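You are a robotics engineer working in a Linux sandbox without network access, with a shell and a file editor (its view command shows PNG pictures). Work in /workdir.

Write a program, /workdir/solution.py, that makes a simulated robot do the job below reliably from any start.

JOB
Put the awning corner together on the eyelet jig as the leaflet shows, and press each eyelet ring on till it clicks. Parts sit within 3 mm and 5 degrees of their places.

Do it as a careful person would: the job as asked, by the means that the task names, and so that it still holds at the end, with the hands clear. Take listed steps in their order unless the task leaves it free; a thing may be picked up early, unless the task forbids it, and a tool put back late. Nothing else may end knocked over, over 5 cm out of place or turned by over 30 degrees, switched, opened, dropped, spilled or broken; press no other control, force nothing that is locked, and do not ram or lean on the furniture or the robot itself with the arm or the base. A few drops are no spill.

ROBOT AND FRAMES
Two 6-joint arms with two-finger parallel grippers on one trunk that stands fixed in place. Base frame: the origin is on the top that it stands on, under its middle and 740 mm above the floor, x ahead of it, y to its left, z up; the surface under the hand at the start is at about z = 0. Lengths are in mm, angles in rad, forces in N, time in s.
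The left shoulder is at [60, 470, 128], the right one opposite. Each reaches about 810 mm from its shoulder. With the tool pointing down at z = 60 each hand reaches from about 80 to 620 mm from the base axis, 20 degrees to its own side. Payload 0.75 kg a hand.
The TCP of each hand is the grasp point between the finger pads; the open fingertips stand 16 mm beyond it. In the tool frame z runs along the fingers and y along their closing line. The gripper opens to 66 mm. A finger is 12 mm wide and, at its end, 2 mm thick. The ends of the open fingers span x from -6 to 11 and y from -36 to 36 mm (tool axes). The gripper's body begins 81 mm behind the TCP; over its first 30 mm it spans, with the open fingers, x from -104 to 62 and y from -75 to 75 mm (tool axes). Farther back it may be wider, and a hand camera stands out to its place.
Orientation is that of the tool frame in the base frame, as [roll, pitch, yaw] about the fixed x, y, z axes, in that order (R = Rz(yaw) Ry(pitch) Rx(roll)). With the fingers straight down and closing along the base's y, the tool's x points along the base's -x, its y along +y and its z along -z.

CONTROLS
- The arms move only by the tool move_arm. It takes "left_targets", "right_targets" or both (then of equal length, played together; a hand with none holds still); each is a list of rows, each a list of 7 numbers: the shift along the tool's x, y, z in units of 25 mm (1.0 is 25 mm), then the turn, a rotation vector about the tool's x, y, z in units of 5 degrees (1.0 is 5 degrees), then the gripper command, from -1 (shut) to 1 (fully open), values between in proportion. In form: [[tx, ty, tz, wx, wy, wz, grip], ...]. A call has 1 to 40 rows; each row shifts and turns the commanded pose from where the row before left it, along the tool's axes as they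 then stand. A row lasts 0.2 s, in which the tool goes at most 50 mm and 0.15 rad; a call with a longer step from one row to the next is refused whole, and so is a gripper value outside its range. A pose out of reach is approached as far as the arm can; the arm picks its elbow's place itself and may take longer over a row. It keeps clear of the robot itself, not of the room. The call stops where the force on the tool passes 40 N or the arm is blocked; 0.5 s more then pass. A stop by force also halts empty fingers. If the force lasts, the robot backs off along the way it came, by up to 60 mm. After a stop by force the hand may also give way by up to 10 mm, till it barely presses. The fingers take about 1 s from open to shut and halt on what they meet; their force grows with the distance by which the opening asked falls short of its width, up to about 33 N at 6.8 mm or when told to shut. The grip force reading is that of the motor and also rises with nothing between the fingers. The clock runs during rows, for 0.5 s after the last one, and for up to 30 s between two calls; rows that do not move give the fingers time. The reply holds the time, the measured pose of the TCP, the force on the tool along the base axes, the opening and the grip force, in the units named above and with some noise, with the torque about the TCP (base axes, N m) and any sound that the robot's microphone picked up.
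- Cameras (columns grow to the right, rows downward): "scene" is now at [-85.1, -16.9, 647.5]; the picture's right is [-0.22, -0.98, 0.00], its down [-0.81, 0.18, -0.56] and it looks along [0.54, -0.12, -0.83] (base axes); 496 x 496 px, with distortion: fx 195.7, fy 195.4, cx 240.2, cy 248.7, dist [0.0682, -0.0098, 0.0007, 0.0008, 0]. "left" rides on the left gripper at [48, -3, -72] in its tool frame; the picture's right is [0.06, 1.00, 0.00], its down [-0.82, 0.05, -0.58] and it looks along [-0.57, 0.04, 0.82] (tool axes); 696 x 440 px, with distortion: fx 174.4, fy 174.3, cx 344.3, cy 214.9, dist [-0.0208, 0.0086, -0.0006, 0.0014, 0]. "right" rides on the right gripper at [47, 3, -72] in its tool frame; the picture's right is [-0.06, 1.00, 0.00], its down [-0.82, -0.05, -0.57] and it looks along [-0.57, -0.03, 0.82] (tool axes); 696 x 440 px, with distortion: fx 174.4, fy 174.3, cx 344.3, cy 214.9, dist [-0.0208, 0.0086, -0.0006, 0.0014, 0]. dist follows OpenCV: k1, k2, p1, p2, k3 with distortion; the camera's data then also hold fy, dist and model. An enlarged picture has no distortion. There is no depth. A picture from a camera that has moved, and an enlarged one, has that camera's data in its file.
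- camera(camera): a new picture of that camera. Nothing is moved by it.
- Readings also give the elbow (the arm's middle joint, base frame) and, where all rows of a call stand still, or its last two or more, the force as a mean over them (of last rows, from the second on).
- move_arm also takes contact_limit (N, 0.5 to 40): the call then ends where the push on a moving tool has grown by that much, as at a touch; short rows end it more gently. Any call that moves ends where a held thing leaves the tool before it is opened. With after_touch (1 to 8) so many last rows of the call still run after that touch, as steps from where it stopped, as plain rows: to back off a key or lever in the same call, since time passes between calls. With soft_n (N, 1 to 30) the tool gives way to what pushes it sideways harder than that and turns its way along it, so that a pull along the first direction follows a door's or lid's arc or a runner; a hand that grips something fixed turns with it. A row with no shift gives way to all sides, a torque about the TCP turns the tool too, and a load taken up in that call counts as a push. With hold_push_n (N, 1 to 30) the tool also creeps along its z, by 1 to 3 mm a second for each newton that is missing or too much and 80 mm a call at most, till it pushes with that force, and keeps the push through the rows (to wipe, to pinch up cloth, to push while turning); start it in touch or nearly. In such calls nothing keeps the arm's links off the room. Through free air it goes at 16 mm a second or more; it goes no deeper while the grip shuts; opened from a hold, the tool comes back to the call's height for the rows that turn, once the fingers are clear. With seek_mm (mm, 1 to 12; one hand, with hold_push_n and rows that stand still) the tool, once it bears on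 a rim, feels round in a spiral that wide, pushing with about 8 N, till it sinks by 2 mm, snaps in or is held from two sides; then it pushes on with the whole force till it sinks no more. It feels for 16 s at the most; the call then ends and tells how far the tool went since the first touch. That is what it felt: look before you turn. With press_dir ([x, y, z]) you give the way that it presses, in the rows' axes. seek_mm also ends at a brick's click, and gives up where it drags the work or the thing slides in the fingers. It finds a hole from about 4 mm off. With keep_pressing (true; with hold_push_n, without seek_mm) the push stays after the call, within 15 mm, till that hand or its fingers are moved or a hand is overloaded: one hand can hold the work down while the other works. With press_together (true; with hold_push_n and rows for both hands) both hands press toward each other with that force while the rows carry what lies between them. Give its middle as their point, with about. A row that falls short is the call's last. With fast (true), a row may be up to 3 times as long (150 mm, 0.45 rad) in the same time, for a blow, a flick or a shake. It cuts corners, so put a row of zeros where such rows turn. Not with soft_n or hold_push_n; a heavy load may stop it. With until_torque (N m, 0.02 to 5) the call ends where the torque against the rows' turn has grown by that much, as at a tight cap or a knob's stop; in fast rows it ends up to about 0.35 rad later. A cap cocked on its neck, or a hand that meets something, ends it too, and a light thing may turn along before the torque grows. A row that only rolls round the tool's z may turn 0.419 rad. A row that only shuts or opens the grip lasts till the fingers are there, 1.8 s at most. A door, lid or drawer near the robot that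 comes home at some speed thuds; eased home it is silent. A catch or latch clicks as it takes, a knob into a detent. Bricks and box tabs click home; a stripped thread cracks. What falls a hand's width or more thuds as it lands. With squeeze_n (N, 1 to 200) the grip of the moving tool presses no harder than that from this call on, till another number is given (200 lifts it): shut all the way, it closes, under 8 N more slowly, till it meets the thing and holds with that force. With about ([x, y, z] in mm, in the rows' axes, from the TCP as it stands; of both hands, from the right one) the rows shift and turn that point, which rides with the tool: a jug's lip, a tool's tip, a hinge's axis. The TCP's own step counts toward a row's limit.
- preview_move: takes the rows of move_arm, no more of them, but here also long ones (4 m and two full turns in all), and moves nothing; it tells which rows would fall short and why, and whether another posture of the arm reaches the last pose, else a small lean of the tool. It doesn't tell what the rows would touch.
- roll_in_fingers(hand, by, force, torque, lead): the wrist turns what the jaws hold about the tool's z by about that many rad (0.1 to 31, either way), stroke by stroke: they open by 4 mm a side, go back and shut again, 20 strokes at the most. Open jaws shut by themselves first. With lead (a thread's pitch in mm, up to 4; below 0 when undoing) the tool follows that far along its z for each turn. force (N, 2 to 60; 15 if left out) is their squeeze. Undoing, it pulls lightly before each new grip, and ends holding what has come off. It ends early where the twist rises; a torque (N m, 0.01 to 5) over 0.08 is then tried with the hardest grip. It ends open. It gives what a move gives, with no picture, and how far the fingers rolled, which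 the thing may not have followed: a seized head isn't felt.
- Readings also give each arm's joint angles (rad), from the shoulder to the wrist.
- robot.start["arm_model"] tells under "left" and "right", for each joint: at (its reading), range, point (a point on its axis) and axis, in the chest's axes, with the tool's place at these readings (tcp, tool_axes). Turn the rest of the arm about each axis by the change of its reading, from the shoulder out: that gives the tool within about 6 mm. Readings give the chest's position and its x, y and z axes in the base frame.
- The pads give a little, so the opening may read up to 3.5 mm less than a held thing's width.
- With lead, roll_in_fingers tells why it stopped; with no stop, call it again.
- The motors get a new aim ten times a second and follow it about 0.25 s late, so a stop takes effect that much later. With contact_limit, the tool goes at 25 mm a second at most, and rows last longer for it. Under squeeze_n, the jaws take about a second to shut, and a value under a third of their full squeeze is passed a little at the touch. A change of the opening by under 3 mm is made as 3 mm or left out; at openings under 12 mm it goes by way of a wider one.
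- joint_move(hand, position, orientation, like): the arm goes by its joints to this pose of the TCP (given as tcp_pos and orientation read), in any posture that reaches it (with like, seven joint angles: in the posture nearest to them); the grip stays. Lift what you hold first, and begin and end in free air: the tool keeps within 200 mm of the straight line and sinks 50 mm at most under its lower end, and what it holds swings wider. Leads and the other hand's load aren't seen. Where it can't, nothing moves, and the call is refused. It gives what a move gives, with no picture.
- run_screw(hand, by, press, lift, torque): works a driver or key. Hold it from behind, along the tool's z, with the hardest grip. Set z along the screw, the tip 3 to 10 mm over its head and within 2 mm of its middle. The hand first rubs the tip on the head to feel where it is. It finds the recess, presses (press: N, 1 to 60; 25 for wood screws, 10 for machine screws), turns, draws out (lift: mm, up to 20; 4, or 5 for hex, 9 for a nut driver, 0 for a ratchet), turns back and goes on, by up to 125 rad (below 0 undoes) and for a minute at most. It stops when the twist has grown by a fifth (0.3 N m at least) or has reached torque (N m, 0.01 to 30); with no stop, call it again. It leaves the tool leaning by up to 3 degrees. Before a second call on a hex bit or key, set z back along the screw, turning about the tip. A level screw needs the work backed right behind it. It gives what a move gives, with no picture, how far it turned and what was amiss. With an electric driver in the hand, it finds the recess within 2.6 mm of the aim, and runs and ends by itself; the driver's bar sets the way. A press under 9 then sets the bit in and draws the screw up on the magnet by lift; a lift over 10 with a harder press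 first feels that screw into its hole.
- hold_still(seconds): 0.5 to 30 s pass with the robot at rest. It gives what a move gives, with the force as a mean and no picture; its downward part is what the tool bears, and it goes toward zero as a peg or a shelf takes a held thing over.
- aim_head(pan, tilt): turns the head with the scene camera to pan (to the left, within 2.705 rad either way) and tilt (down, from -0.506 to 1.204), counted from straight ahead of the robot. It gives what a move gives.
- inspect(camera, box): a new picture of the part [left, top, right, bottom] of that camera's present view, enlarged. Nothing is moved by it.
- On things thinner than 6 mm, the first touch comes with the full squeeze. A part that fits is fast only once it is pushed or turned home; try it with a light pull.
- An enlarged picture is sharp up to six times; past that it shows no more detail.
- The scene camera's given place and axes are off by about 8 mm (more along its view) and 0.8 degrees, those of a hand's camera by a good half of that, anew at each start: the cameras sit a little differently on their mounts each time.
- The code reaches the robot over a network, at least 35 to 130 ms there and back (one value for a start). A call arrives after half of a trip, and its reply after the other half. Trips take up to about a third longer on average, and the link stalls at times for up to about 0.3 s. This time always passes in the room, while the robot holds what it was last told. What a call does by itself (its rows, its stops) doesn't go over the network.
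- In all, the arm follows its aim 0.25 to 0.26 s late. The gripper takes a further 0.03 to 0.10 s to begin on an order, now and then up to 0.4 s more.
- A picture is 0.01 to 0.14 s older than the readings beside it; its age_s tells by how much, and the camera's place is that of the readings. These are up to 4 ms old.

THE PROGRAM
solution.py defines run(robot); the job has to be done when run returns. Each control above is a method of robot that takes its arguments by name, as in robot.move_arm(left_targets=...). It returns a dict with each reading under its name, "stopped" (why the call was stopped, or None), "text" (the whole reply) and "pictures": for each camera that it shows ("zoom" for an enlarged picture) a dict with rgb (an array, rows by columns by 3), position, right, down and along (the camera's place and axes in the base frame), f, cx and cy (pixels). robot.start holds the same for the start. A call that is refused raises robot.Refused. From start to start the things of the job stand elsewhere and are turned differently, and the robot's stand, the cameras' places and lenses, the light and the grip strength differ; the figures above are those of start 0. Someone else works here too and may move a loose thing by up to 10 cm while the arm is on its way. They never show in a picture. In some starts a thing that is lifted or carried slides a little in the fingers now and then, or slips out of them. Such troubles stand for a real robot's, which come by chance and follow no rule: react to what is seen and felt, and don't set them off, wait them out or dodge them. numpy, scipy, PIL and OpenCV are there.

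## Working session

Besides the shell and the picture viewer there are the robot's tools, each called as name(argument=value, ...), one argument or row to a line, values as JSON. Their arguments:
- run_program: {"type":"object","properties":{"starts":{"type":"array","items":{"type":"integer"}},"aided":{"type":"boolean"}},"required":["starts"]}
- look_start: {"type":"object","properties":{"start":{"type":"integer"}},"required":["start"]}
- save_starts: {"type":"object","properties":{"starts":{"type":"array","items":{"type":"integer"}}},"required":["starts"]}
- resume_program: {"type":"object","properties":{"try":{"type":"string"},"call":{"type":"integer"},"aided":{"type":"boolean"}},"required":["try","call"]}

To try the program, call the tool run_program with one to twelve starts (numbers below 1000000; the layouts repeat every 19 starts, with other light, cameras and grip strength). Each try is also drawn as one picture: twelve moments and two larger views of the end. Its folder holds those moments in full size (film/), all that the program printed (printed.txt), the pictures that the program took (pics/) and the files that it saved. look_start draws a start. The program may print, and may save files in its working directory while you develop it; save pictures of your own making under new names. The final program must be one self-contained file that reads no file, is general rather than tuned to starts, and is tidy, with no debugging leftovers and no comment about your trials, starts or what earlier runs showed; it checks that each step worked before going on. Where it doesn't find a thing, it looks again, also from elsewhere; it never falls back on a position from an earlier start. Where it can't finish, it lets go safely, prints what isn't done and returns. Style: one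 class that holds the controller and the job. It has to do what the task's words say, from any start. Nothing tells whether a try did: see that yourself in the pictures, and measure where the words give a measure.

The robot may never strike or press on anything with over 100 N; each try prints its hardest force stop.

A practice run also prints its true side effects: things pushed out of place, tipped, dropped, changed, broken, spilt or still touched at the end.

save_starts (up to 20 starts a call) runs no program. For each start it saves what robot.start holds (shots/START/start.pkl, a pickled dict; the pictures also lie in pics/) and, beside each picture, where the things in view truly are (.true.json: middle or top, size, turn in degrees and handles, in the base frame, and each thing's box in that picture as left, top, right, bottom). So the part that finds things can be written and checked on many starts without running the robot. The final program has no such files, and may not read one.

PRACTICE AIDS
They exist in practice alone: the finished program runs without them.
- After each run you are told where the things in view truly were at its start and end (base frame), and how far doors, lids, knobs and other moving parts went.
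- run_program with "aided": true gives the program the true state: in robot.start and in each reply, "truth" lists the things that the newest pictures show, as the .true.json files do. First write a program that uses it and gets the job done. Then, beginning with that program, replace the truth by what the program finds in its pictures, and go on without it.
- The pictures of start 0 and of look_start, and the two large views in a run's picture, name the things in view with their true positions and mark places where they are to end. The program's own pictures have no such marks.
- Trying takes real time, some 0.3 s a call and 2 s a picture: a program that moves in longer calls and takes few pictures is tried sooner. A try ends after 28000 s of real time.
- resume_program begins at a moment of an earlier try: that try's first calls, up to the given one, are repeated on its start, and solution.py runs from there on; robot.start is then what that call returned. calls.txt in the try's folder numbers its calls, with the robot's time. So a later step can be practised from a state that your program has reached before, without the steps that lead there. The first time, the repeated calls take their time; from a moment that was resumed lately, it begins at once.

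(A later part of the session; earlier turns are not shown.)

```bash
            grasp = level((0, 0, 0), leg) @ level((SHEET_GRIP, 0, TIP_HEIGHT[thing.kind]), flip) @ leaning(lean)
            lay = self.seat(thing.kind) @ grasp
            cost = self.awkwardness(arm, thing.pose @ grasp, thing) + self.awkwardness(arm, lay)
            options.append((cost + 25 * abs(lean) + 3 * flip, arm, grasp))
        cost, arm, grasp = min(options, key=lambda option: option[0])
        if cost == np.inf:
            raise RuntimeError(f'the {thing.kind} is out of reach')
        return arm, grasp

    # ---------------------------------------------------------------- taking parts

    def locate(self, view, kind, guess, span, rises, tilts=((0, 0),)):
        """The best fit of a part near a guess, starting from each of some tilts about its middle."""
        sheet, model, step = kind in HALF_WIDTH, self.edges_of(kind), np.clip(span / 16, 1, 2.5)
        middle = pose([33, -33, 0] if sheet else [0, 0, 0])
        if sheet:
            view = self.tinted(view, guess)
        best = None
        for tilt in tilts:
            start = guess @ middle @ twist([0, 0, 0, *tilt, 0]) @ inv(middle)
            start = self.search(view, model, start, span, step, rises,
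                                np.linspace(-1, 1, 7) * span / 400 if sheet and span > 5 else (0,))
            fit = self.fit(view, model, start, [3, 3, 4, .07, .07, .03 if sheet else 1e-4],
                           (2 * step if sheet else 1.5 * step, 1.5 * step, step, 1, .7, .7))
            fit.share *= fit.count >= 35
            best = fit if best is None or fit.share > best.share else best
            if best.share > .8:
                break
        return best

    def sight_part(self, arm, thing, span, anywhere=False):
        """Finds a loose part near where it is expected, and notes its pose; tells whether it is there."""
        sheet = thing.kind in HALF_WIDTH
        extent = rectangle(-28, 138, -138, 28) if sheet else rectangle(-RIM, RIM, -RIM, RIM)
        extent = extent + np.sign(extent) * (span + 4)
        view = self.look(arm, apply(thing.pose, [[*corner, z] for corner in extent for z in (0, 15)]))
        for index in () if sheet else self.placed[thing.kind]:
            self.mask(view, apply(inv(view.pose) @ self.seat(thing.kind, index), circle((0, 0), RIM + 6, 4, ANY)[:, :3]))
        rises = np.arange(0, 50, 6) if anywhere else np.linspace(-.4, .4, 5) * span
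        angles = np.arange(8) * np.pi / 4
        tilts = [(0, 0)] + [*np.c_[np.cos(angles), np.sin(angles)] * (.15 if sheet else .3)] * (span > 10)
        fit = self.locate(view, thing.kind, thing.pose, span, rises, tilts)
        if fit.share > .6:
            thing.pose = fit.pose if tilt_of(fit.pose) > .04 else level(fit.pose[:3, 3], yaw_of(fit.pose))
        return fit.share > .6

    def note_seated(self, thing):
        """Counts a barrel or sheet as placed if it sits in its place."""
        points = POSTS if thing.kind in HALF_WIDTH else POSTS[:1]
        for index in range(NEEDED[thing.kind]):
            off = apply(thing.pose, points) - apply(self.seat(thing.kind, index), points)
            if thing.kind != 'ring' and norm(off[:, :2], axis=1).max() < 4 and np.abs(off[:, 2]).max() < 4:
                self.placed[thing.kind].add(index)
                self.loose = [other for other in self.loose if other is not thing]
                return True
        return False

    def approach(self, arm, thing, grasp):
        """Looks at a part from ever nearer; tells whether the planned grasp still suits it."""
        planned = thing.pose
        self.take_turn(arm)
        arm.grip = 2 * OPENING[thing.kind] / FULL_GAP - 1
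        self.travel(arm, self.within_reach(arm, raised(planned @ grasp, 70)), 85)
        if self.sight_part(arm, thing, 36):
            change = twist_of(inv(planned) @ thing.pose)
            if self.note_seated(thing) or norm(change[:3]) > 18 or norm(change[3:]) > .12:
                return False
            self.move(arm, thing.pose @ pose([0, 0, 28]) @ grasp, rest=2)
            if self.sight_part(arm, thing, 8):
                return not self.note_seated(thing)
        self.not_found.append(planned[:2, 3])
        raise RuntimeError(f'the {thing.kind} is not where it was')

    def take(self, arm, thing, grasp):
        """Picks a part up; grasp is the hand's pose in the part's frame."""
        kind, goal, over = thing.kind, thing.pose @ grasp, thing.pose @ pose([0, 0, 16]) @ grasp
        goal = raised(goal, max(0, -goal[2, 3]))
        self.move(arm, over, pace=12)
        self.settle(arm, over, across=1.8, height=3)
        short = self.descend(arm, goal, 6)
        if abs(short) > 1.1:
            self.descend(arm, goal, 6, beyond=np.clip(short, -2, 2))
        held = inv(self.true_pose(arm)) @ thing.pose
        if inv(held)[2, 3] > {'barrel': 11, 'ring': 5.5}.get(kind, 1.5):
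            raise RuntimeError(f'the fingers do not get down beside the {kind}')
        self.set_fingers(arm, 0, squeeze_n=SQUEEZE[kind])
        held = inv(self.true_pose(arm)) @ thing.pose
        held[1, 3] = inv(grasp)[1, 3]
        arm.held = Record(kind=kind, pose=held, source=thing.pose)
        self.loose = [other for other in self.loose if other is not thing]
        self.check_hold(arm)
        self.rise(arm, 20, pace=10)
        self.check_hold(arm)

    def holds(self, arm):
        return -4.5 < self.gap(arm) - WIDTH[arm.held.kind] < 2.5

    def check_hold(self, arm):
        if not self.holds(arm):
            raise RuntimeError(f'the {arm.held.kind} is not in the fingers')

    def release(self, arm):
        kind, arm.held = arm.held.kind, None
        self.set_fingers(arm, OPENING[kind])
        self.rise(arm, 32)

    def sight_held(self, arm, also=np.zeros((0, 3))):
        """Measures how the part sits in the fingers; returns the picture with the part masked out."""
        self.check_hold(arm)
        kind = arm.held.kind
        sheet = kind in HALF_WIDTH
        shape = np.c_[corner_shape(HALF_WIDTH[kind]), np.zeros(6)] if sheet else circle((0, 0), RIM + 1.5, 0, ANY)[:, :3]
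        view = self.look(arm, np.vstack([apply(self.true_pose(arm) @ arm.held.pose, shape * 1.2), also]))
        hand = self.true_pose(arm, view.joints)
        tilts = [(0, 0), (.07, 0), (-.07, 0), (0, .07), (0, -.07)]
        fit = self.locate(view, kind, hand @ arm.held.pose, 5, np.arange(-6, 5, 2), tilts)
        if fit.share < .55:
            raise RuntimeError(f'the {kind} has shifted in the fingers')
        arm.held.pose = inv(hand) @ fit.pose
        for height in (0, RING_HEIGHT if kind == 'ring' else FLANGE):
            self.mask(view, apply(inv(view.pose) @ fit.pose, shape + [0, 0, height]))
        return view

    def carry(self, arm, place):
        """Brings the held part to a pose, passing above the posts."""
        hand = place @ inv(arm.held.pose)
        self.travel(arm, hand, hand[2, 3] - place[2, 3] + TUBE_TOP + 14, pace=24)
        self.check_hold(arm)

    def set_down(self, arm, place):
        self.carry(arm, raised(place, 18))
        self.descend(arm, place @ inv(arm.held.pose), 5, beyond=1)
        self.loose.insert(0, Record(kind=arm.held.kind, pose=place))
        self.release(arm)

    # ---------------------------------------------------------------- fitting parts

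    def lower(self, arm, seat, rest_height, beyond):
        """Lowers the held part over the posts to a height above its seat; tells how far above it stays."""
        hand, entry = seat @ inv(arm.held.pose), ENTRY[arm.held.kind]
        self.move(arm, raised(hand, entry + 14), raised(hand, entry + 4.5), pace=10, rest=2)
        self.settle(arm, raised(hand, entry + 4.5), height=2)
        here = self.true_pose(arm)
        short = self.descend(arm, raised(here, hand[2, 3] + rest_height - here[2, 3]), 3, beyond)
        self.check_hold(arm)
        return short

    def sight_post(self, view, kind, index):
        """Where a part's seat on a post is, in a picture."""
        shift = POSTS[index] + [0, 0, PIN_TOP]

        def model(eye):
            edges = self.post_edges(index, eye + shift)
            edges[:, :3] -= shift
            return edges

        guess = self.search(view, model, self.jig @ pose(shift), 5, .8)
        fit = self.fit(view, model, guess, [3, 3, .8, .003, .003, 1e-4], (1.2, 1, .7, .7))
        if fit.share < .5:
            raise RuntimeError('a post is not to be seen')
        return apply(fit.pose, [0, 0, SEAT[kind] - PIN_TOP])

    def aim_round(self, arm, index, lean):
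        """Sees the held part and its post in one picture; returns the pose that seats the part."""
        kind, seat = arm.held.kind, self.seat(arm.held.kind, index)
        planned = seat @ self.round_grasp(arm, kind, seat, lean)[1]

        def upright(place):
            return level(place, yaw_of(planned @ arm.held.pose))

        hand = raised(upright(seat[:3, 3]), ENTRY[kind] + 20) @ inv(arm.held.pose)
        aside = pose(-np.r_[hand[:2, 0], 0] * (32 - 60 * np.sin(lean))) @ hand
        if not self.reaches(arm, aside):
            aside = raised(hand, 4) @ twist([-36, 0, 0, 0, -.15, 0])
        self.carry(arm, aside @ arm.held.pose)
        view = self.sight_held(arm, apply(seat, np.c_[rectangle(-28, 28, -28, 28), np.full(4, 6)]))
        return upright(self.sight_post(view, kind, index))

    def press(self, arm, forces):
        """Pushes straight down, ever harder, till a click is heard; then eases off."""
        clicks = self.clicks
        for force in forces:
            joints = self.joints(arm)
            sag, play = self.hang(arm, joints)
            push = self.forward(arm, joints + arm.error[:6])[1][2] * -force / STIFFNESS
            goal = joints + sag + push + np.clip(push, -play, play)
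            clicked = self.clicks > clicks
            if not self.send(arm, np.linspace(arm.command, goal, 4)[1:], rest=2) or clicked:
                break
            if self.reading[arm.name + '_contact_force'][2] > 35:
                break
        self.send(arm, np.linspace(arm.command, self.joints(arm) + sag, 5)[1:], rest=1)

    def press_from_above(self, arm, ring):
        """Presses on a ring's top with both fingertips."""
        hand = self.true_pose(arm)
        top = pose(apply(ring, [0, 0, RING_HEIGHT]) - apply(hand, [5 * np.sign(-hand[2, 0]) * min(1, abs(hand[2, 0]) * 10), 0, 0])) @ hand
        self.set_fingers(arm, 32)
        self.move(arm, raised(top, 5), pace=10, rest=2)
        self.settle(arm, raised(top, 5), height=2)
        self.descend(arm, top, 3, beyond=3)
        self.press(arm, range(16, 38, 4))
        self.rise(arm, 30)

    def place_round(self, kind):
        step = self.plan_round(kind)
        arm, index = step.arm, step.index
        if not self.approach(arm, step.thing, step.grasp):
            return
        self.take(arm, step.thing, step.grasp)
        if index is None:
            spot = self.free_spot(self.arms)
            hand = spot @ self.round_grasp(arm, kind, spot, step.lean, step.thing)[1]
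            return self.set_down(arm, level(spot[:3, 3], yaw_of(hand @ arm.held.pose)))
        clicks = self.clicks
        for miss in PECKS:
            seat = pose([*miss, 0]) @ self.aim_round(arm, index, step.lean)
            if self.lower(arm, seat, 0, 2) < ENTRY[kind] - 3.5:
                break
        else:
            raise RuntimeError(f'the {kind} does not go onto its post')
        if kind == 'ring':
            self.press(arm, range(14, 32, 4))
        self.release(arm)
        thing = Record(kind=kind, pose=seat)
        seen = self.sight_part(arm, thing, 5)
        if kind == 'ring':
            if self.clicks == clicks:
                self.press_from_above(arm, thing.pose)
            if self.clicks == clicks:
                raise RuntimeError('the ring does not click')
            self.placed[kind].add(index)
        elif not (seen and self.note_seated(thing)):
            self.lost.append(seat[:3, 3])
            raise RuntimeError('the barrel does not sit on its anvil')

    def place_sheet(self, kind):
        thing = self.known(kind)[0]
        arm, grasp = self.plan_sheet(thing)
        seat = self.seat(kind)
        if not self.over_jig(apply(thing.pose, MIDDLE)):
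            self.take_turn(arm)
            arm.grip = 1.
            self.travel(arm, raised(seat @ grasp, 34), 85)
            jig = self.sight_jig(arm)
            seat = self.seat(kind) if jig is None else jig @ pose([0, 0, SEAT[kind]])
        if not self.approach(arm, thing, grasp):
            return
        self.take(arm, thing, grasp)
        threaded = ENTRY[kind] - 5.5
        for miss in PECKS:
            self.carry(arm, raised(seat, ENTRY[kind] + 18))
            self.sight_held(arm)
            self.lower(arm, pose([*miss, 0]) @ seat, threaded, 0)
            self.sight_held(arm)
            if apply(inv(seat) @ self.true_pose(arm) @ arm.held.pose, POSTS)[:, 2].max() < ENTRY[kind] - 2:
                break
        else:
            raise RuntimeError(f'the {kind} does not go over the barrels')
        if kind == 'canvas':
            self.descend(arm, raised(self.true_pose(arm), -threaded), 3, beyond=1)
        self.release(arm)
        thing.pose = seat
        if not (self.sight_part(arm, thing, 5) and self.note_seated(thing)):
            raise RuntimeError(f'the {kind} does not lie flat')

    # ---------------------------------------------------------------- the job

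    def let_go(self, arm):
        """Puts back what the hand holds, or notes where it was lost."""
        if arm.held and self.holds(arm):
            place = arm.held.source
            if arm.held.kind not in HALF_WIDTH and self.over_jig(place[:3, 3]):
                place = level(self.free_spot([arm])[:3, 3], yaw_of(self.true_pose(arm) @ arm.held.pose))
            self.set_down(arm, place)
        elif arm.held:
            self.lost.append(self.true_pose(arm)[:3, 3])
            self.release(arm)

    def advance(self):
        """Does the next thing that the job needs."""
        if self.jig is None:
            self.survey_closely()
            if self.jig is None:
                raise RuntimeError('the jig is not to be seen')
        for arm in self.arms:
            if not arm.calibrated:
                self.calibrate_arm(arm)
                if all(arm.calibrated for arm in self.arms):
                    self.leaflet = None
                    self.survey()
                return
        kind = next(kind for kind in NEEDED if self.missing(kind))
        if len(self.known(kind)) < self.missing(kind):
            self.hunt(kind)
        if self.known(kind):
            (self.place_sheet if kind in HALF_WIDTH else self.place_round)(kind)
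        elif self.missing(kind):
            raise RuntimeError(f'no {kind} in sight')

    def work(self, upset=True):
        setbacks = 0
        for _ in range(70):
            if setbacks > MOST_SETBACKS or not any(map(self.missing, NEEDED)):
                break
            try:
                if upset:
                    for arm in self.arms:
                        self.let_go(arm)
                    self.survey()
                upset = False
                self.advance()
            except (RuntimeError, self.robot.Refused) as setback:
                print(f'Setback: {setback}.')
                setbacks, upset = setbacks + 1, True

    def run(self):
        for arm in self.arms:
            self.anchor(arm)
        self.work()
        self.finish()

    def finish(self):
        for arm in self.arms:
            try:
                self.let_go(arm)
                self.park(arm)
            except (RuntimeError, self.robot.Refused) as setback:
                print(f'The {arm.name} hand could not clear away: {setback}.')
        undone = [f'{self.missing(kind)} {kind}' for kind in NEEDED if self.missing(kind)]
        print('Not fitted: ' + ', '.join(undone) + '.' if undone else 'The awning corner is together.')


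''')
s=s.replace('raise Setback(','raise RuntimeError(')
open('dev/core.py','w').write(s)
E
cat > dev/dbg.py <<'E'


import pickle, traceback, sys, zlib, base64, time as _time
np.set_printoptions(precision=2, suppress=True, linewidth=220)
_B = AwningCorner
_print = print
def print(*a):
    if AwningCorner.me: AwningCorner.me.p('PRINT', *a)
    _print(f'[{AwningCorner.me.n}]', *a)
class AwningCorner(_B):
    n = 0; nf = 0; log = []; fits = []; out = []; me = None; kind = None; states = {}; verbose = 0; mute = 0
    def p(self, *a):
        self.out.append(f"[{self.n} t{self.reading['time_s']}] " + ' '.join(str(x) for x in a))
    def call(self, control, **k):
        self.n += 1
        r = _B.call(self, control, **k)
        self.log.append((self.n, control, k, {a: b for a, b in r.items() if a != 'pictures'}, [None if a.command is None else a.command.copy() for a in self.arms]))
        known = ('left_', 'right_', 'chest', 'head pan', 'time_s', 'left joints', 'right joints')
        extra = [l for l in r['text'].split('\n') if not l.startswith(known)]
        if extra and control not in ('inspect', 'camera'): self.p('   TEXT', control, extra, sys._getframe(2).f_code.co_name)
        return r
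    def state(self, arm):
        H = self.true_pose(arm)
        return f"{arm.name} at {H[:3,3]} tilt {np.degrees(H[:2,2])} F {self.reading[arm.name+'_contact_force']} gap {self.gap(arm)} {self.reading[arm.name+'_gripper_force']}"
    def settle(self, arm, goal, **k):
        n = self.n; a = goal[:3,3] - self.true_pose(arm)[:3,3]; _B.settle(self, arm, goal, **k); H = self.true_pose(arm)
        self.p('  settle', self.n - n, 'from', a, 'to', goal[:3,3] - H[:3,3], np.degrees(turn_of(goal @ inv(H))), 'bias', (arm.bias*1000).round())
    def record(self, view, model, guess, r, who):
        self.nf += 1
        self.p(f' fit{self.nf}', who, f'share {r.share:.2f} n {r.count}', 'at', r.pose[:3,3], 'tilt', np.degrees(r.pose[:2,2]), 'yaw', round(np.degrees(yaw_of(r.pose)),2), 'd', r.pose[:3,3]-guess[:3,3])
        im = view.rgb[..., ::-1].copy(); im[view.free == 0] = im[view.free == 0] * .7 + np.array([60, 0, 0])
        e, px, nn, sc = self.visible(view, model, r.pose)
        if len(e):
            off, st = self.nearest_edges(view, e, px, nn, max(2.5, .7*np.median(sc)))
            for q, o, s in zip(px, off, st):
                cv2.circle(im, tuple(np.round(q*16).astype(int).tolist()), 16, (0,220,0) if abs(o) < .35*max(2.5, .7*np.median(sc)) and s > .015 else (0,0,255), -1, cv2.LINE_AA, 4)
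        cv2.imwrite(f'fit{self.nf:03d}.jpg', im, [1, 90])
        self.fits.append(dict(n=self.n, nf=self.nf, who=who, jpg=cv2.imencode('.png', view.rgb)[1], f=view.f, centre=view.centre, pose=view.pose.copy(), free=cv2.imencode('.png', view.free)[1], guess=guess, fit=r.pose, share=r.share, placed={k: set(v) for k, v in self.placed.items()}, kind=self.kind, jig=self.jig, hand=self.true_pose(view.arm, view.joints)))
    def fit(self, view, model, guess, spread, *a, **k):
        r = _B.fit(self, view, model, guess, spread, *a, **k)
        if not self.mute: self.record(view, model, guess, r, sys._getframe(1).f_code.co_name)
        return r
    def locate(self, view, kind, guess, *a, **k):
        self.mute = 1; self.kind = kind
        try: r = _B.locate(self, view, kind, guess, *a, **k)
        finally: self.mute = 0
        self.record(self.tinted(view, guess) if kind in HALF_WIDTH else view, self.edges_of(kind), guess, r, sys._getframe(1).f_code.co_name + ':' + kind)
        return r
    def learn(self, view, fit):
        r = _B.learn(self, view, fit)
        if r is None: self.p('  learn REJECTED'); return r
        res = twist_of(inv(self.jig) @ r)
        self.p('  learn', 'res', res[:3], np.degrees(res[3:]), 'dq', np.degrees(view.arm.error[:6]).round(1), 'jig', self.jig[:2,3])
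        return r
    def calibrate_camera(self, arm):
        r = _B.calibrate_camera(self, arm); self.p('  mount', twist_of(arm.mount)[:3], np.degrees(twist_of(arm.mount)[3:])); return r
    def listing(self): return [(t.kind, t.pose[:3,3].round().tolist()) for t in self.loose]
    def survey(self, *a):
        _B.survey(self, *a); self.p('SURVEY', None if self.jig is None else self.jig[:2,3], self.leaflet and [int(x) for x in vars(self.leaflet).values()], self.listing())
    def survey_closely(self, *a):
        _B.survey_closely(self, *a); self.p('CLOSE SURVEY', self.listing())
    def hunt(self, kind):
        print('hunt', kind); _B.hunt(self, kind); self.p('HUNTED', self.listing())
    def approach(self, arm, thing, grasp):
        H = thing.pose @ grasp
        self.p('APPROACH', thing.kind, arm.name, thing.pose[:3,3], 'yaw', round(np.degrees(yaw_of(H @ pose(axes=DOWN)))), 'lean', np.degrees(H[:2,2]).round(), 'posture', np.array(self.posture(arm, H)), 'crowd', round(self.crowding(H),1))
        return _B.approach(self, arm, thing, grasp)
    def take(self, arm, thing, grasp):
        _B.take(self, arm, thing, grasp); self.p('  took', self.state(arm), 'tips in part', inv(arm.held.pose)[:3,3])
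    def sight_held(self, arm, *x):
        a = arm.held.pose.copy(); r = _B.sight_held(self, arm, *x); d = twist_of(inv(a) @ arm.held.pose)
        self.p('  held', inv(arm.held.pose)[:3,3], 'change', d[:3], np.degrees(d[3:])); return r
    def lower(self, arm, seat, *a, **k):
        r = _B.lower(self, arm, seat, *a, **k); self.p('LOWER', arm.held.kind, 'short', round(r,2), 'side', (self.true_pose(arm) @ arm.held.pose)[:2,3]-seat[:2,3], self.state(arm)); return r
    def set_down(self, arm, place):
        print('set down', arm.held.kind, place[:3,3].round()); return _B.set_down(self, arm, place)
    def send(self, arm, commands, rest=0, **o):
        r = _B.send(self, arm, commands, rest, **o)
        if self.verbose: self.p('     press', self.state(arm))
        return r
    def checkpoint(self):
        st = {k: v for k, v in vars(self).items() if k != 'robot'}
        st['reading'] = {k: v for k, v in st['reading'].items() if k != 'pictures'}
        st = pickle.loads(pickle.dumps(st))
        for v in [a.lens for a in st['arms']] + [st['scene']]:
            v.rgb = v.rgb * 0; v.image = None
        self.states[self.n] = zlib.compress(pickle.dumps(st)); self.p('CHECKPOINT', self.n)
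    def advance(self):
        self.checkpoint(); return _B.advance(self)
    def press(self, arm, *a, **k):
        self.verbose = 1; r = _B.press(self, arm, *a, **k); self.verbose = 0; return r
    def press_from_above(self, *a):
        print('press from above'); return _B.press_from_above(self, *a)

def run(robot):
    t = _time.process_time()
    if 'STATE' in globals():
        j = AwningCorner.__new__(AwningCorner); vars(j).update(pickle.loads(zlib.decompress(base64.b64decode(STATE)))); j.robot = robot
    else:
        j = AwningCorner(robot)
    AwningCorner.me = j
    try:
        if 'experiment' in globals(): experiment(j)
        elif 'STATE' in globals(): j.work(False); j.finish()
        else: j.run()
    except Exception:
        j.p(traceback.format_exc()); print(traceback.format_exc()[-500:])
    print('cpu', round(_time.process_time()-t))
    open('trace.txt', 'w').write('\n'.join(j.out) + '\n')
    pickle.dump(j.states, open('states.pkl', 'wb'))
    pickle.dump((j.log, j.fits, {k: v for k, v in robot.start.items() if k != 'pictures'}), open('log.pkl', 'wb'))
E
python3 dev/mk.py; python3 -c "import ast;ast.parse(open('solution.py').read())"; cat dev/t1.py; ls shots
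```

```text
import sys,glob,json,pickle,time;sys.path.insert(0,'dev')
from core import *;from sheet import sheet
np.set_printoptions(precision=2,suppress=True,linewidth=200)
runs=sorted(glob.glob('runs/01[01]_start*'),key=lambda r:int(r.split('start')[1])%19)
ims=[]
for k,r in enumerate(runs):
    L=pickle.load(open(r+'/log.pkl','rb'));J=AwningCorner(Record(start=L[0][2]))
    V=[J.view_of(x[2]['pictures']['zoom']) for x in L if x[0]=='inspect' and x[1]['camera']=='scene']
    t=time.time();th=J.read_table(V);t=time.time()-t
    T=json.load(open(glob.glob(f'shots/{k}/pics/*scene*.true.json')[0]))['things']
    s=''
    for x in th:
        c=apply(x.pose,[55,-55,0]) if x.kind in HALF_WIDTH else x.pose[:3,3]
        d=min([(np.round(c[:2]-q['centre'][:2]) ,q['yaw']) for q in T if x.kind in q['name']]+[(np.array([999,999]),0)],key=lambda a:norm(a[0]))
        s+=f" {x.kind[0]}{x.score:.2f}({d[0][0]:.0f},{d[0][1]:.0f}"+(f",{np.degrees(yaw_of(x.pose))-90-d[1]:.0f})" if x.kind in HALF_WIDTH else ')')
    lf=[q['centre'] for q in T if q['name']=='leaflet']
    print(k,J.jig[:2,3].round(),round(np.degrees(yaw_of(J.jig))),J.leaflet and np.array([J.leaflet.foot,J.leaflet.low,J.leaflet.high])-(np.array([lf[0][0]-96,lf[0][1]-210,lf[0][1]+210]) if lf else 0),s)
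    ly=J.colour_map(V);col={'table':(200,150,100),'shade':(130,90,60),'canvas':(0,120,0),'leather':(0,60,200),'wood':(80,190,240),'dark':(20,20,20),'white':(255,255,255)}
    ims.append(np.uint8(sum(ly[n][...,None]*c for n,c in col.items()))[::-1,::-1].copy())
print(t)
sheet(ims,4,'dev/a.png',500,list(range(19)))
0
1
10
11
12
13
14
15
16
17
18
2
3
4
5
6
7
8
9
```

```bash
cd /workdir; wc -l dev/core.py dev/dbg.py; sed -n 1,420p dev/core.py
```

```text
 1281 dev/core.py
  111 dev/dbg.py
 1392 total
"""Assembles the awning corner on the eyelet jig: barrels, canvas, leather, rings.

Poses are 4 x 4 matrices in the base frame, in mm. A hand's frame is the tool's, moved to the
middle of the fingertips. A part's frame lies under it, at its axis or its corner hole.
"""
from itertools import permutations, product
from types import SimpleNamespace as Record

import cv2
import numpy as np
from numpy.linalg import inv, norm
from scipy.spatial.transform import Rotation

# Robot
JOINTS = [0, 1, 3, 4, 5, 6]
FINGERTIPS = np.array([2.85, 0, 16.5])
FULL_GAP = 66
PLAY = np.array([4.4, 2.1, 2.6, 1.6, 1.8, 4.8]) / 1000      # half the friction band of an unloaded joint
STIFFNESS = np.array([43, 265, 227, 10, 37, 10]) * 1000.    # N mm per rad
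MOST_STRETCH, MOST_ROLL, LEAST_ELBOW = 590, 2.6, .36
DOWN = np.diag([-1., 1, -1])
HAND_BODY = np.array([[x, side * y, -97] for x, y in ((-107, 0), (-107, 40), (-50, 75), (0, 75), (45, 75), (60, 30))
                      for side in (1, -1)], float)
POLE, POLE_RADIUS = np.array([-15, 0]), 40
LEAFLET_LEAN = .34

# Jig and parts, the latter in the leaflet's order
NEEDED = {'barrel': 3, 'canvas': 1, 'leather': 1, 'ring': 3}
PITCH = 110
POSTS = np.array([[0, 0, 0], [PITCH, 0, 0], [0, -PITCH, 0]], float)
MIDDLE = np.array([PITCH / 2, -PITCH / 2, 0])
BOARD = (-39.5, 149.5, -149.5, 39.5)
LABEL = (77.4, 92.8, -137.2, -40.8)
BOARD_TOP, ANVIL_TOP, PIN_TOP, TUBE_TOP = 18, 30, 41.2, 47.2
FLANGE, RING_HEIGHT, SHEET, BATTEN = 2.5, 8, 3, 14
RIM, TUBE, BORE, HOLE = 22, 13, 10.9, 14
HALF_WIDTH = {'canvas': 28, 'leather': 26}
SEAT = {'barrel': ANVIL_TOP, 'canvas': ANVIL_TOP + FLANGE, 'leather': ANVIL_TOP + FLANGE + SHEET,
        'ring': ANVIL_TOP + FLANGE + 2 * SHEET}
ENTRY = {kind: (PIN_TOP if kind == 'barrel' else TUBE_TOP) - seat for kind, seat in SEAT.items()}

# Grasps
WIDTH = {'barrel': 2 * TUBE, 'canvas': 56, 'leather': 52, 'ring': 2 * RIM}
OPENING = {'barrel': 46, 'canvas': FULL_GAP, 'leather': FULL_GAP, 'ring': 60}
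SQUEEZE = {'barrel': 20, 'canvas': 20, 'leather': 20, 'ring': 200}
TIP_HEIGHT = {'barrel': 5.5, 'canvas': -5.5, 'leather': -5, 'ring': 2.3}
SHEET_GRIP = 41
LEANS = np.radians([0, 10, 20])
PECKS = [(0, 0), (0, 0), (1.2, 0), (-1.2, 0), (0, 1.2), (0, -1.2)]
MOST_SETBACKS = 16

# Colours as the logarithm of their ratio to the table's, and how colour changes across an edge
COLOURS = {'table': (0, 0, 0), 'shade': (-.35, -.36, -.38), 'canvas': (-.37, -.49, -.88),
           'leather': (.05, -.45, -1), 'wood': (.25, -.04, -.5), 'dark': (-1.15, -1.2, -1.22),
           'white': (.35, .23, .1)}
ANY, BRIGHTER, DARKER, BLUER = (0, 0, 0), (.4, .4, .4), (-.4, -.4, -.4), (-.7, 0, .7)
CELL = 2
MAP_X, MAP_Y = np.arange(-90, 620, CELL), np.arange(-660, 660, CELL)


def turn(vector):
    return cv2.Rodrigues(np.array(vector, float))[0]


def turn_of(matrix):
    return Rotation.from_matrix(matrix[:3, :3]).as_rotvec()


def pose(place=(0, 0, 0), axes=np.eye(3)):
    matrix = np.eye(4)
    matrix[:3, :3], matrix[:3, 3] = axes, place
    return matrix


def twist(six):
    return pose(six[:3], turn(six[3:]))


def twist_of(matrix):
    return np.r_[matrix[:3, 3], turn_of(matrix)]


def level(place, yaw=0.):
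    return pose(place, turn([0, 0, yaw]))


def yaw_of(matrix):
    return np.arctan2(matrix[1, 0], matrix[0, 0])


def apply(matrix, points):
    return np.asarray(points) @ matrix[:3, :3].T + matrix[:3, 3]


def raised(matrix, height):
    return pose([0, 0, height]) @ matrix


def tilt_of(matrix):
    return np.arccos(np.clip(matrix[2, 2], -1, 1))


def leaning(lean):
    """A hand that points down and leans along x, with its camera on the lower side."""
    return pose(axes=turn([0, -lean, 0]) @ DOWN)


def project(view, points):
    """Pixels of points that are given in the camera's frame."""
    return points[..., :2] / np.maximum(points[..., 2:], 1) * view.f + view.centre


def sample(image, pixels):
    return cv2.remap(image, pixels.astype(np.float32), None, cv2.INTER_LINEAR,
                     borderMode=cv2.BORDER_REPLICATE)


def segment(start, end, change, count):
    """Edge rows: point, direction, and the change of colour toward the direction's right."""
    start, end = np.array(start, float), np.array(end, float)
    points = start + np.outer((np.arange(count) + .5) / count, end - start)
    return np.c_[points, np.tile(np.r_[(end - start) / norm(end - start), change], (count, 1))]


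def circle(centre, radius, height, change, count=40):
    """Edge rows of a level circle; the change of colour counts outward."""
    angle = (np.arange(count) + .5) * 2 * np.pi / count
    cos, sin = np.cos(angle), np.sin(angle)
    return np.c_[centre[0] + radius * cos, centre[1] + radius * sin, height + 0 * cos,
                 -sin, cos, 0 * cos, np.tile(change, (count, 1))]


def outline(corners, height, change, margin=0., spacing=5):
    """Edge rows of a level polygon that runs anticlockwise, less a margin at the corners."""
    rows = []
    for start, end in zip(corners, np.roll(corners, -1, 0)):
        length = norm(end - start)
        inset = (end - start) * margin / length
        rows.append(segment([*(start + inset), height], [*(end - inset), height], change,
                            max(3, int((length - 2 * margin) / spacing))))
    return np.vstack(rows)


def rectangle(x0, x1, y0, y1):
    return np.array([[x0, y0], [x1, y0], [x1, y1], [x0, y1]])


def corner_shape(half):
    far = PITCH + half
    return np.array([[-half, half], [-half, -far], [half, -far], [half, -half], [far, -half],
                     [far, half]], float)


def box_distance(points, x0, x1, y0, y1):
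    x, y = points[..., 0], points[..., 1]
    dx, dy = np.maximum(x0 - x, x - x1), np.maximum(y0 - y, y - y1)
    return np.hypot(np.maximum(dx, 0), np.maximum(dy, 0)) + np.minimum(np.maximum(dx, dy), 0)


def corner_distance(points, half):
    return np.minimum(box_distance(points, -half, PITCH + half, -half, half),
                      box_distance(points, -half, half, -PITCH - half, half))


def wall_shown(edges, eye):
    """How wide the wall under each level edge shows, per mm of its height; its outside is on the right."""
    return ((eye[0] - edges[:, 0]) * edges[:, 4] - (eye[1] - edges[:, 1]) * edges[:, 3]) / (eye[2] - edges[:, 2])


def facing(edges, eye):
    return wall_shown(edges, eye) > 0


def sight_line(edges, eye, height):
    """Where the lines from the edges to the eye pass the given height."""
    points = edges[:, :3]
    return points + (eye - points) * ((height - points[:, 2]) / (eye[2] - points[:, 2]))[:, None]


def unhidden(edges, eye, centre, radius, bottom, top):
    """The edges that an upright cylinder does not hide."""
    seen = np.ones(len(edges), bool)
    for height in np.linspace(bottom, top, 4):
        away = norm(sight_line(edges, eye, height)[:, :2] - centre[:2], axis=1)
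        seen &= (edges[:, 2] > height - .1) | (away > radius)
    return edges[seen]


class AwningCorner:
    """The controller of both arms and the job that they do."""

    def __init__(self, robot):
        self.robot = robot
        self.reading = robot.start
        self.arms = [self.describe_arm(name) for name in ('left', 'right')]
        self.scene = self.jig = self.jig_from_head = self.leaflet = None
        self.doubt = np.diag(np.r_[([.045] * 6 + [1.5] * 3 + [.008] * 3) * 2, 12, 12, .03] ** 2)
        self.loose, self.lost, self.not_found = [], [], []
        self.placed = {kind: set() for kind in NEEDED}
        self.clicks = 0

    # ---------------------------------------------------------------- kinematics

    def describe_arm(self, name):
        model = self.robot.start['arm_model'][name]
        chest = pose(self.reading['chest position'], np.transpose(self.reading['chest axes']))
        axes = np.array(model['axis'])[JOINTS] @ chest[:3, :3].T
        tool_axes = Rotation.from_matrix(np.transpose(model['tool_axes'])).as_matrix()
        arm = Record(name=name, axes=axes / norm(axes, axis=1)[:, None],
                     points=apply(chest, np.array(model['point'])[JOINTS]),
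                     home=np.array(model['at'])[JOINTS], limits=np.array(model['range'])[JOINTS],
                     hand=chest @ pose(model['tcp'], tool_axes) @ pose(FINGERTIPS),
                     error=np.zeros(12), bias=np.zeros(6), command=None, grip=1., held=None,
                     lens=self.view_of(self.robot.start['pictures'][name]), mount=np.eye(4),
                     parked=False, adrift=False, calibrated=False)
        arm.side = np.sign(arm.points[0, 1])
        arm.wrist = apply(inv(arm.hand), arm.points[4])
        arm.camera = inv(self.read_pose(arm)) @ arm.lens.pose
        return arm

    @staticmethod
    def forward(arm, joints):
        """The hand's pose and its Jacobian."""
        chain, axes, points = np.eye(4), [], []
        for axis, point, angle in zip(arm.axes, arm.points, joints - arm.home):
            axes.append(chain[:3, :3] @ axis)
            points.append(apply(chain, point))
            step = turn(axis * angle)
            chain = chain @ pose(point - step @ point, step)
        hand = chain @ arm.hand
        return hand, np.vstack([np.cross(axes, hand[:3, 3] - points).T, np.transpose(axes)])

    def inverse(self, arm, goal, joints):
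        for _ in range(40):
            hand, jacobian = self.forward(arm, joints)
            miss = np.r_[goal[:3, 3] - hand[:3, 3], turn_of(goal @ inv(hand))]
            step = np.linalg.lstsq(jacobian, miss, rcond=None)[0]
            joints = joints + step / max(1, np.abs(step).max() / .3)
            if np.abs(step).max() < 1e-5:
                return joints
        return None

    def read_pose(self, arm):
        axes = Rotation.from_euler('xyz', self.reading[arm.name + '_orientation']).as_matrix()
        return pose(self.reading[arm.name + '_tcp_pos'], axes) @ pose(FINGERTIPS)

    def joints(self, arm):
        rough = np.array(self.reading[arm.name + '_joint angles'])[JOINTS]
        fine = self.inverse(arm, self.read_pose(arm), rough)
        return rough if fine is None else fine

    def true_pose(self, arm, joints=None, error=None):
        """Where the hand truly is, given the errors of the joints' zeros and of the hand's seat."""
        joints = self.joints(arm) if joints is None else joints
        error = arm.error if error is None else error
        return self.forward(arm, joints + error[:6])[0] @ twist(error[6:])

    @staticmethod
    def posture(arm, hand):
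        """Roughly the waist's and the wrist's turn, and how far the wrist is from the shoulder."""
        out = apply(hand, arm.wrist) - arm.points[1]
        waist = np.arctan2(out[1], out[0])
        return waist, (yaw_of(hand @ pose(axes=DOWN)) - waist + np.pi) % (2 * np.pi) - np.pi, norm(out)

    def joints_for(self, arm, goal):
        """The readings at which the hand truly has this pose, or None if it is out of reach."""
        waist, roll, _ = self.posture(arm, goal)
        seed = np.array([-arm.side * waist, .2, 1.2, 0, 1.7, roll * np.sign(arm.axes[5, 2])])
        joints = self.inverse(arm, goal @ inv(twist(arm.error[6:])), seed)
        if joints is None:
            return None
        joints = joints - arm.error[:6]
        within = (joints > arm.limits[:, 0] + .06) & (joints < arm.limits[:, 1] - .06)
        return joints if within.all() and joints[2] > LEAST_ELBOW else None

    def reaches(self, arm, *hands):
        postures = (self.posture(arm, hand) for hand in hands)
        return all(abs(roll) < MOST_ROLL and 200 < stretch < MOST_STRETCH for _, roll, stretch in postures)

    def within_reach(self, arm, goal):
        """The pose, drawn toward the arm's shoulder as far as is needed to reach it with ease."""
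        inward = np.r_[arm.points[0, :2] - goal[:2, 3], 0]
        for back in range(0, 400, 10):
            near = pose(inward / norm(inward) * back) @ goal
            if self.posture(arm, near)[2] < MOST_STRETCH:
                return near
        raise RuntimeError('a pose is out of reach')

    # ---------------------------------------------------------------- motion

    def call(self, control, **arguments):
        reply = getattr(self.robot, control)(**arguments)
        if 'left_tcp_pos' in reply:
            self.reading = reply
        heard = ' '.join(line for line in reply['text'].splitlines() if line.startswith('heard'))
        self.clicks += 'snap' in heard or 'click' in heard
        return reply

    def gap(self, arm):
        return self.reading[arm.name + '_finger_gap']

    def anchor(self, arm):
        """Commands the present pose by the joints, which leaves the commanded pose known."""
        joints = self.joints(arm) + self.hang(arm, self.joints(arm))[0]
        tool = self.forward(arm, joints)[0] @ pose(-FINGERTIPS)
        self.call('joint_move', hand=arm.name, position=tool[:3, 3].tolist(),
                  orientation=Rotation.from_matrix(tool[:3, :3]).as_euler('xyz').tolist(),
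                  like=np.insert(joints, 2, 0).tolist())
        arm.command, arm.adrift = joints, False

    def send(self, arm, commands, rest=0, **options):
        """Plays commanded joint angles as rows; tells whether all of them ran."""
        rows, tool = [], self.forward(arm, arm.command)[0] @ pose(-FINGERTIPS)
        for joints in commands:
            goal = self.forward(arm, joints)[0] @ pose(-FINGERTIPS)
            step = twist_of(inv(tool) @ goal)
            count = int(max(norm(step[:3]) / 48, norm(step[3:]) / .145)) + 1
            for index in range(count):
                part = twist_of(inv(tool) @ goal) / (count - index)
                rows.append([*(part[:3] / 25), *(part[3:] / np.radians(5)), arm.grip])
                tool = tool @ twist(part)
            arm.command = joints
        rows += [[0] * 6 + [arm.grip]] * rest
        for first in range(0, len(rows), 40):
            batch = np.array(rows[first:first + 40], float).tolist()
            reply = self.call('move_arm', **{arm.name + '_targets': batch}, **options)
            if reply['stopped'] or 'out of reach' in reply['text']:
                arm.command, arm.adrift = self.joints(arm), True
                return False
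        return True

    def hang(self, arm, joints):
        """By how much the command has to lie off the joints for their load, and for their friction."""
        reach, forearm = np.abs(self.forward(arm, joints)[1][2, 1:3])
        sag = np.array([0, 2 - .0525 * reach + .014 * forearm, -2 - .03 * forearm, 0, 0, 0]) / 1000
        return sag + arm.bias, PLAY + .55 * np.abs(sag)

    def follow(self, arm, path, rest=0):
        """Leads the joints along a path, commanding each beyond its friction."""
        last = self.joints(arm)
        sag, play = self.hang(arm, last)
        lead = np.clip((arm.command - last - sag) / play, -1, 1)
        commands = []
        for joints in path:
            sag, play = self.hang(arm, joints)
            lead = np.clip(lead + (joints - last) / .0012, -1, 1)
            commands.append(joints + sag + lead * play)
            last = joints
        arm.parked = False
        if not self.send(arm, commands, rest):
            raise RuntimeError(f'the {arm.name} arm was stopped')
        return lead

    def glide(self, arm, path, rest=1):
        """Follows a path through free air and learns from where it ends."""
        lead = self.follow(arm, path, rest)
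        miss = np.clip(path[-1] - self.joints(arm), -.01, .01)
        arm.bias = np.clip(arm.bias + .3 * miss * (np.abs(lead) > .8), -.02, .02)

    def path(self, arm, goals, pace):
        """Joint angles along straight lines through true poses, a row's length apart."""
        path, start = [], self.joints(arm)
        for goal in goals:
            end = self.joints_for(arm, goal)
            if end is None:
                raise RuntimeError('a pose is out of reach')
            origin = self.true_pose(arm, start)[:3, 3]
            count = int(max(norm(goal[:3, 3] - origin) / pace, np.abs(end - start).max() / .13)) + 1
            for share in np.arange(1, count) / count:
                blend = start + share * (end - start)
                between = self.forward(arm, blend)[0]
                between[:3, 3] += origin + share * (goal[:3, 3] - origin) - self.true_pose(arm, blend)[:3, 3]
                joints = self.inverse(arm, between, blend)
                path.append(blend if joints is None else joints)
            path.append(end)
            start = end
        return path

    def move(self, arm, *goals, pace=30, rest=1):
        self.glide(arm, self.path(arm, goals, pace), rest)

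    def settle(self, arm, goal, across=.8, height=1.5):
        """Brings the fingertips onto a pose closely; the wrist takes out the last sideways miss."""
        for _ in range(4):
            joints = self.joints(arm)
            hand = self.true_pose(arm, joints)
            miss = np.r_[goal[:3, 3] - hand[:3, 3], turn_of(goal @ inv(hand))]
            if abs(miss[2]) > height or norm(miss[:2]) > 2.2 or norm(miss[3:5]) > .025:
                self.move(arm, goal, pace=12, rest=2)
            elif norm(miss[:2]) > across or abs(miss[5]) > .007:
                jacobian = self.forward(arm, joints + arm.error[:6])[1]
                joints[3:] += .8 * np.linalg.solve(jacobian[[0, 1, 5], 3:], miss[[0, 1, 5]])
                self.glide(arm, [joints], rest=2)
            else:
                break

    def descend(self, arm, goal, pace, beyond=0.):
        """Goes down to a pose where it may touch something; tells how far above it the hand stays."""
        self.follow(arm, self.path(arm, [raised(goal, -beyond)], pace), rest=2)
        return self.true_pose(arm)[2, 3] - goal[2, 3]

    def rise(self, arm, height, pace=12):
        self.move(arm, self.within_reach(arm, raised(self.true_pose(arm), height)), pace=pace, rest=2)

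    def travel(self, arm, goal, clear, pace=35):
        """Goes up, across at a clear height and down; it turns or carries a sheet well off the leaflet."""
        if arm.adrift:
            self.follow(arm, self.path(arm, [self.within_reach(arm, raised(self.true_pose(arm), 30))], 12))
            self.anchor(arm)
        here = self.true_pose(arm)
        height = max(clear, min(here[2, 3], goal[2, 3]))
        ends = [self.within_reach(arm, raised(end, max(0, height - end[2, 3]))) for end in (here, goal)]
        margin = 90 if norm(turn_of(inv(here) @ goal)) > .3 else 0
        if arm.held and arm.held.kind in HALF_WIDTH:
            margin = 145
        if self.leaflet and margin:
            ends[1:1] = [pose([min(0, self.leaflet.foot - margin - end[0, 3]), 0, 0]) @ end for end in ends]
        ends = [end for end in ends if self.joints_for(arm, end) is not None] + [goal]
        kept = [end for before, end in zip([here] + ends, ends) if not np.allclose(before, end)]
        self.move(arm, *(kept or [goal]), pace=pace, rest=2)
```

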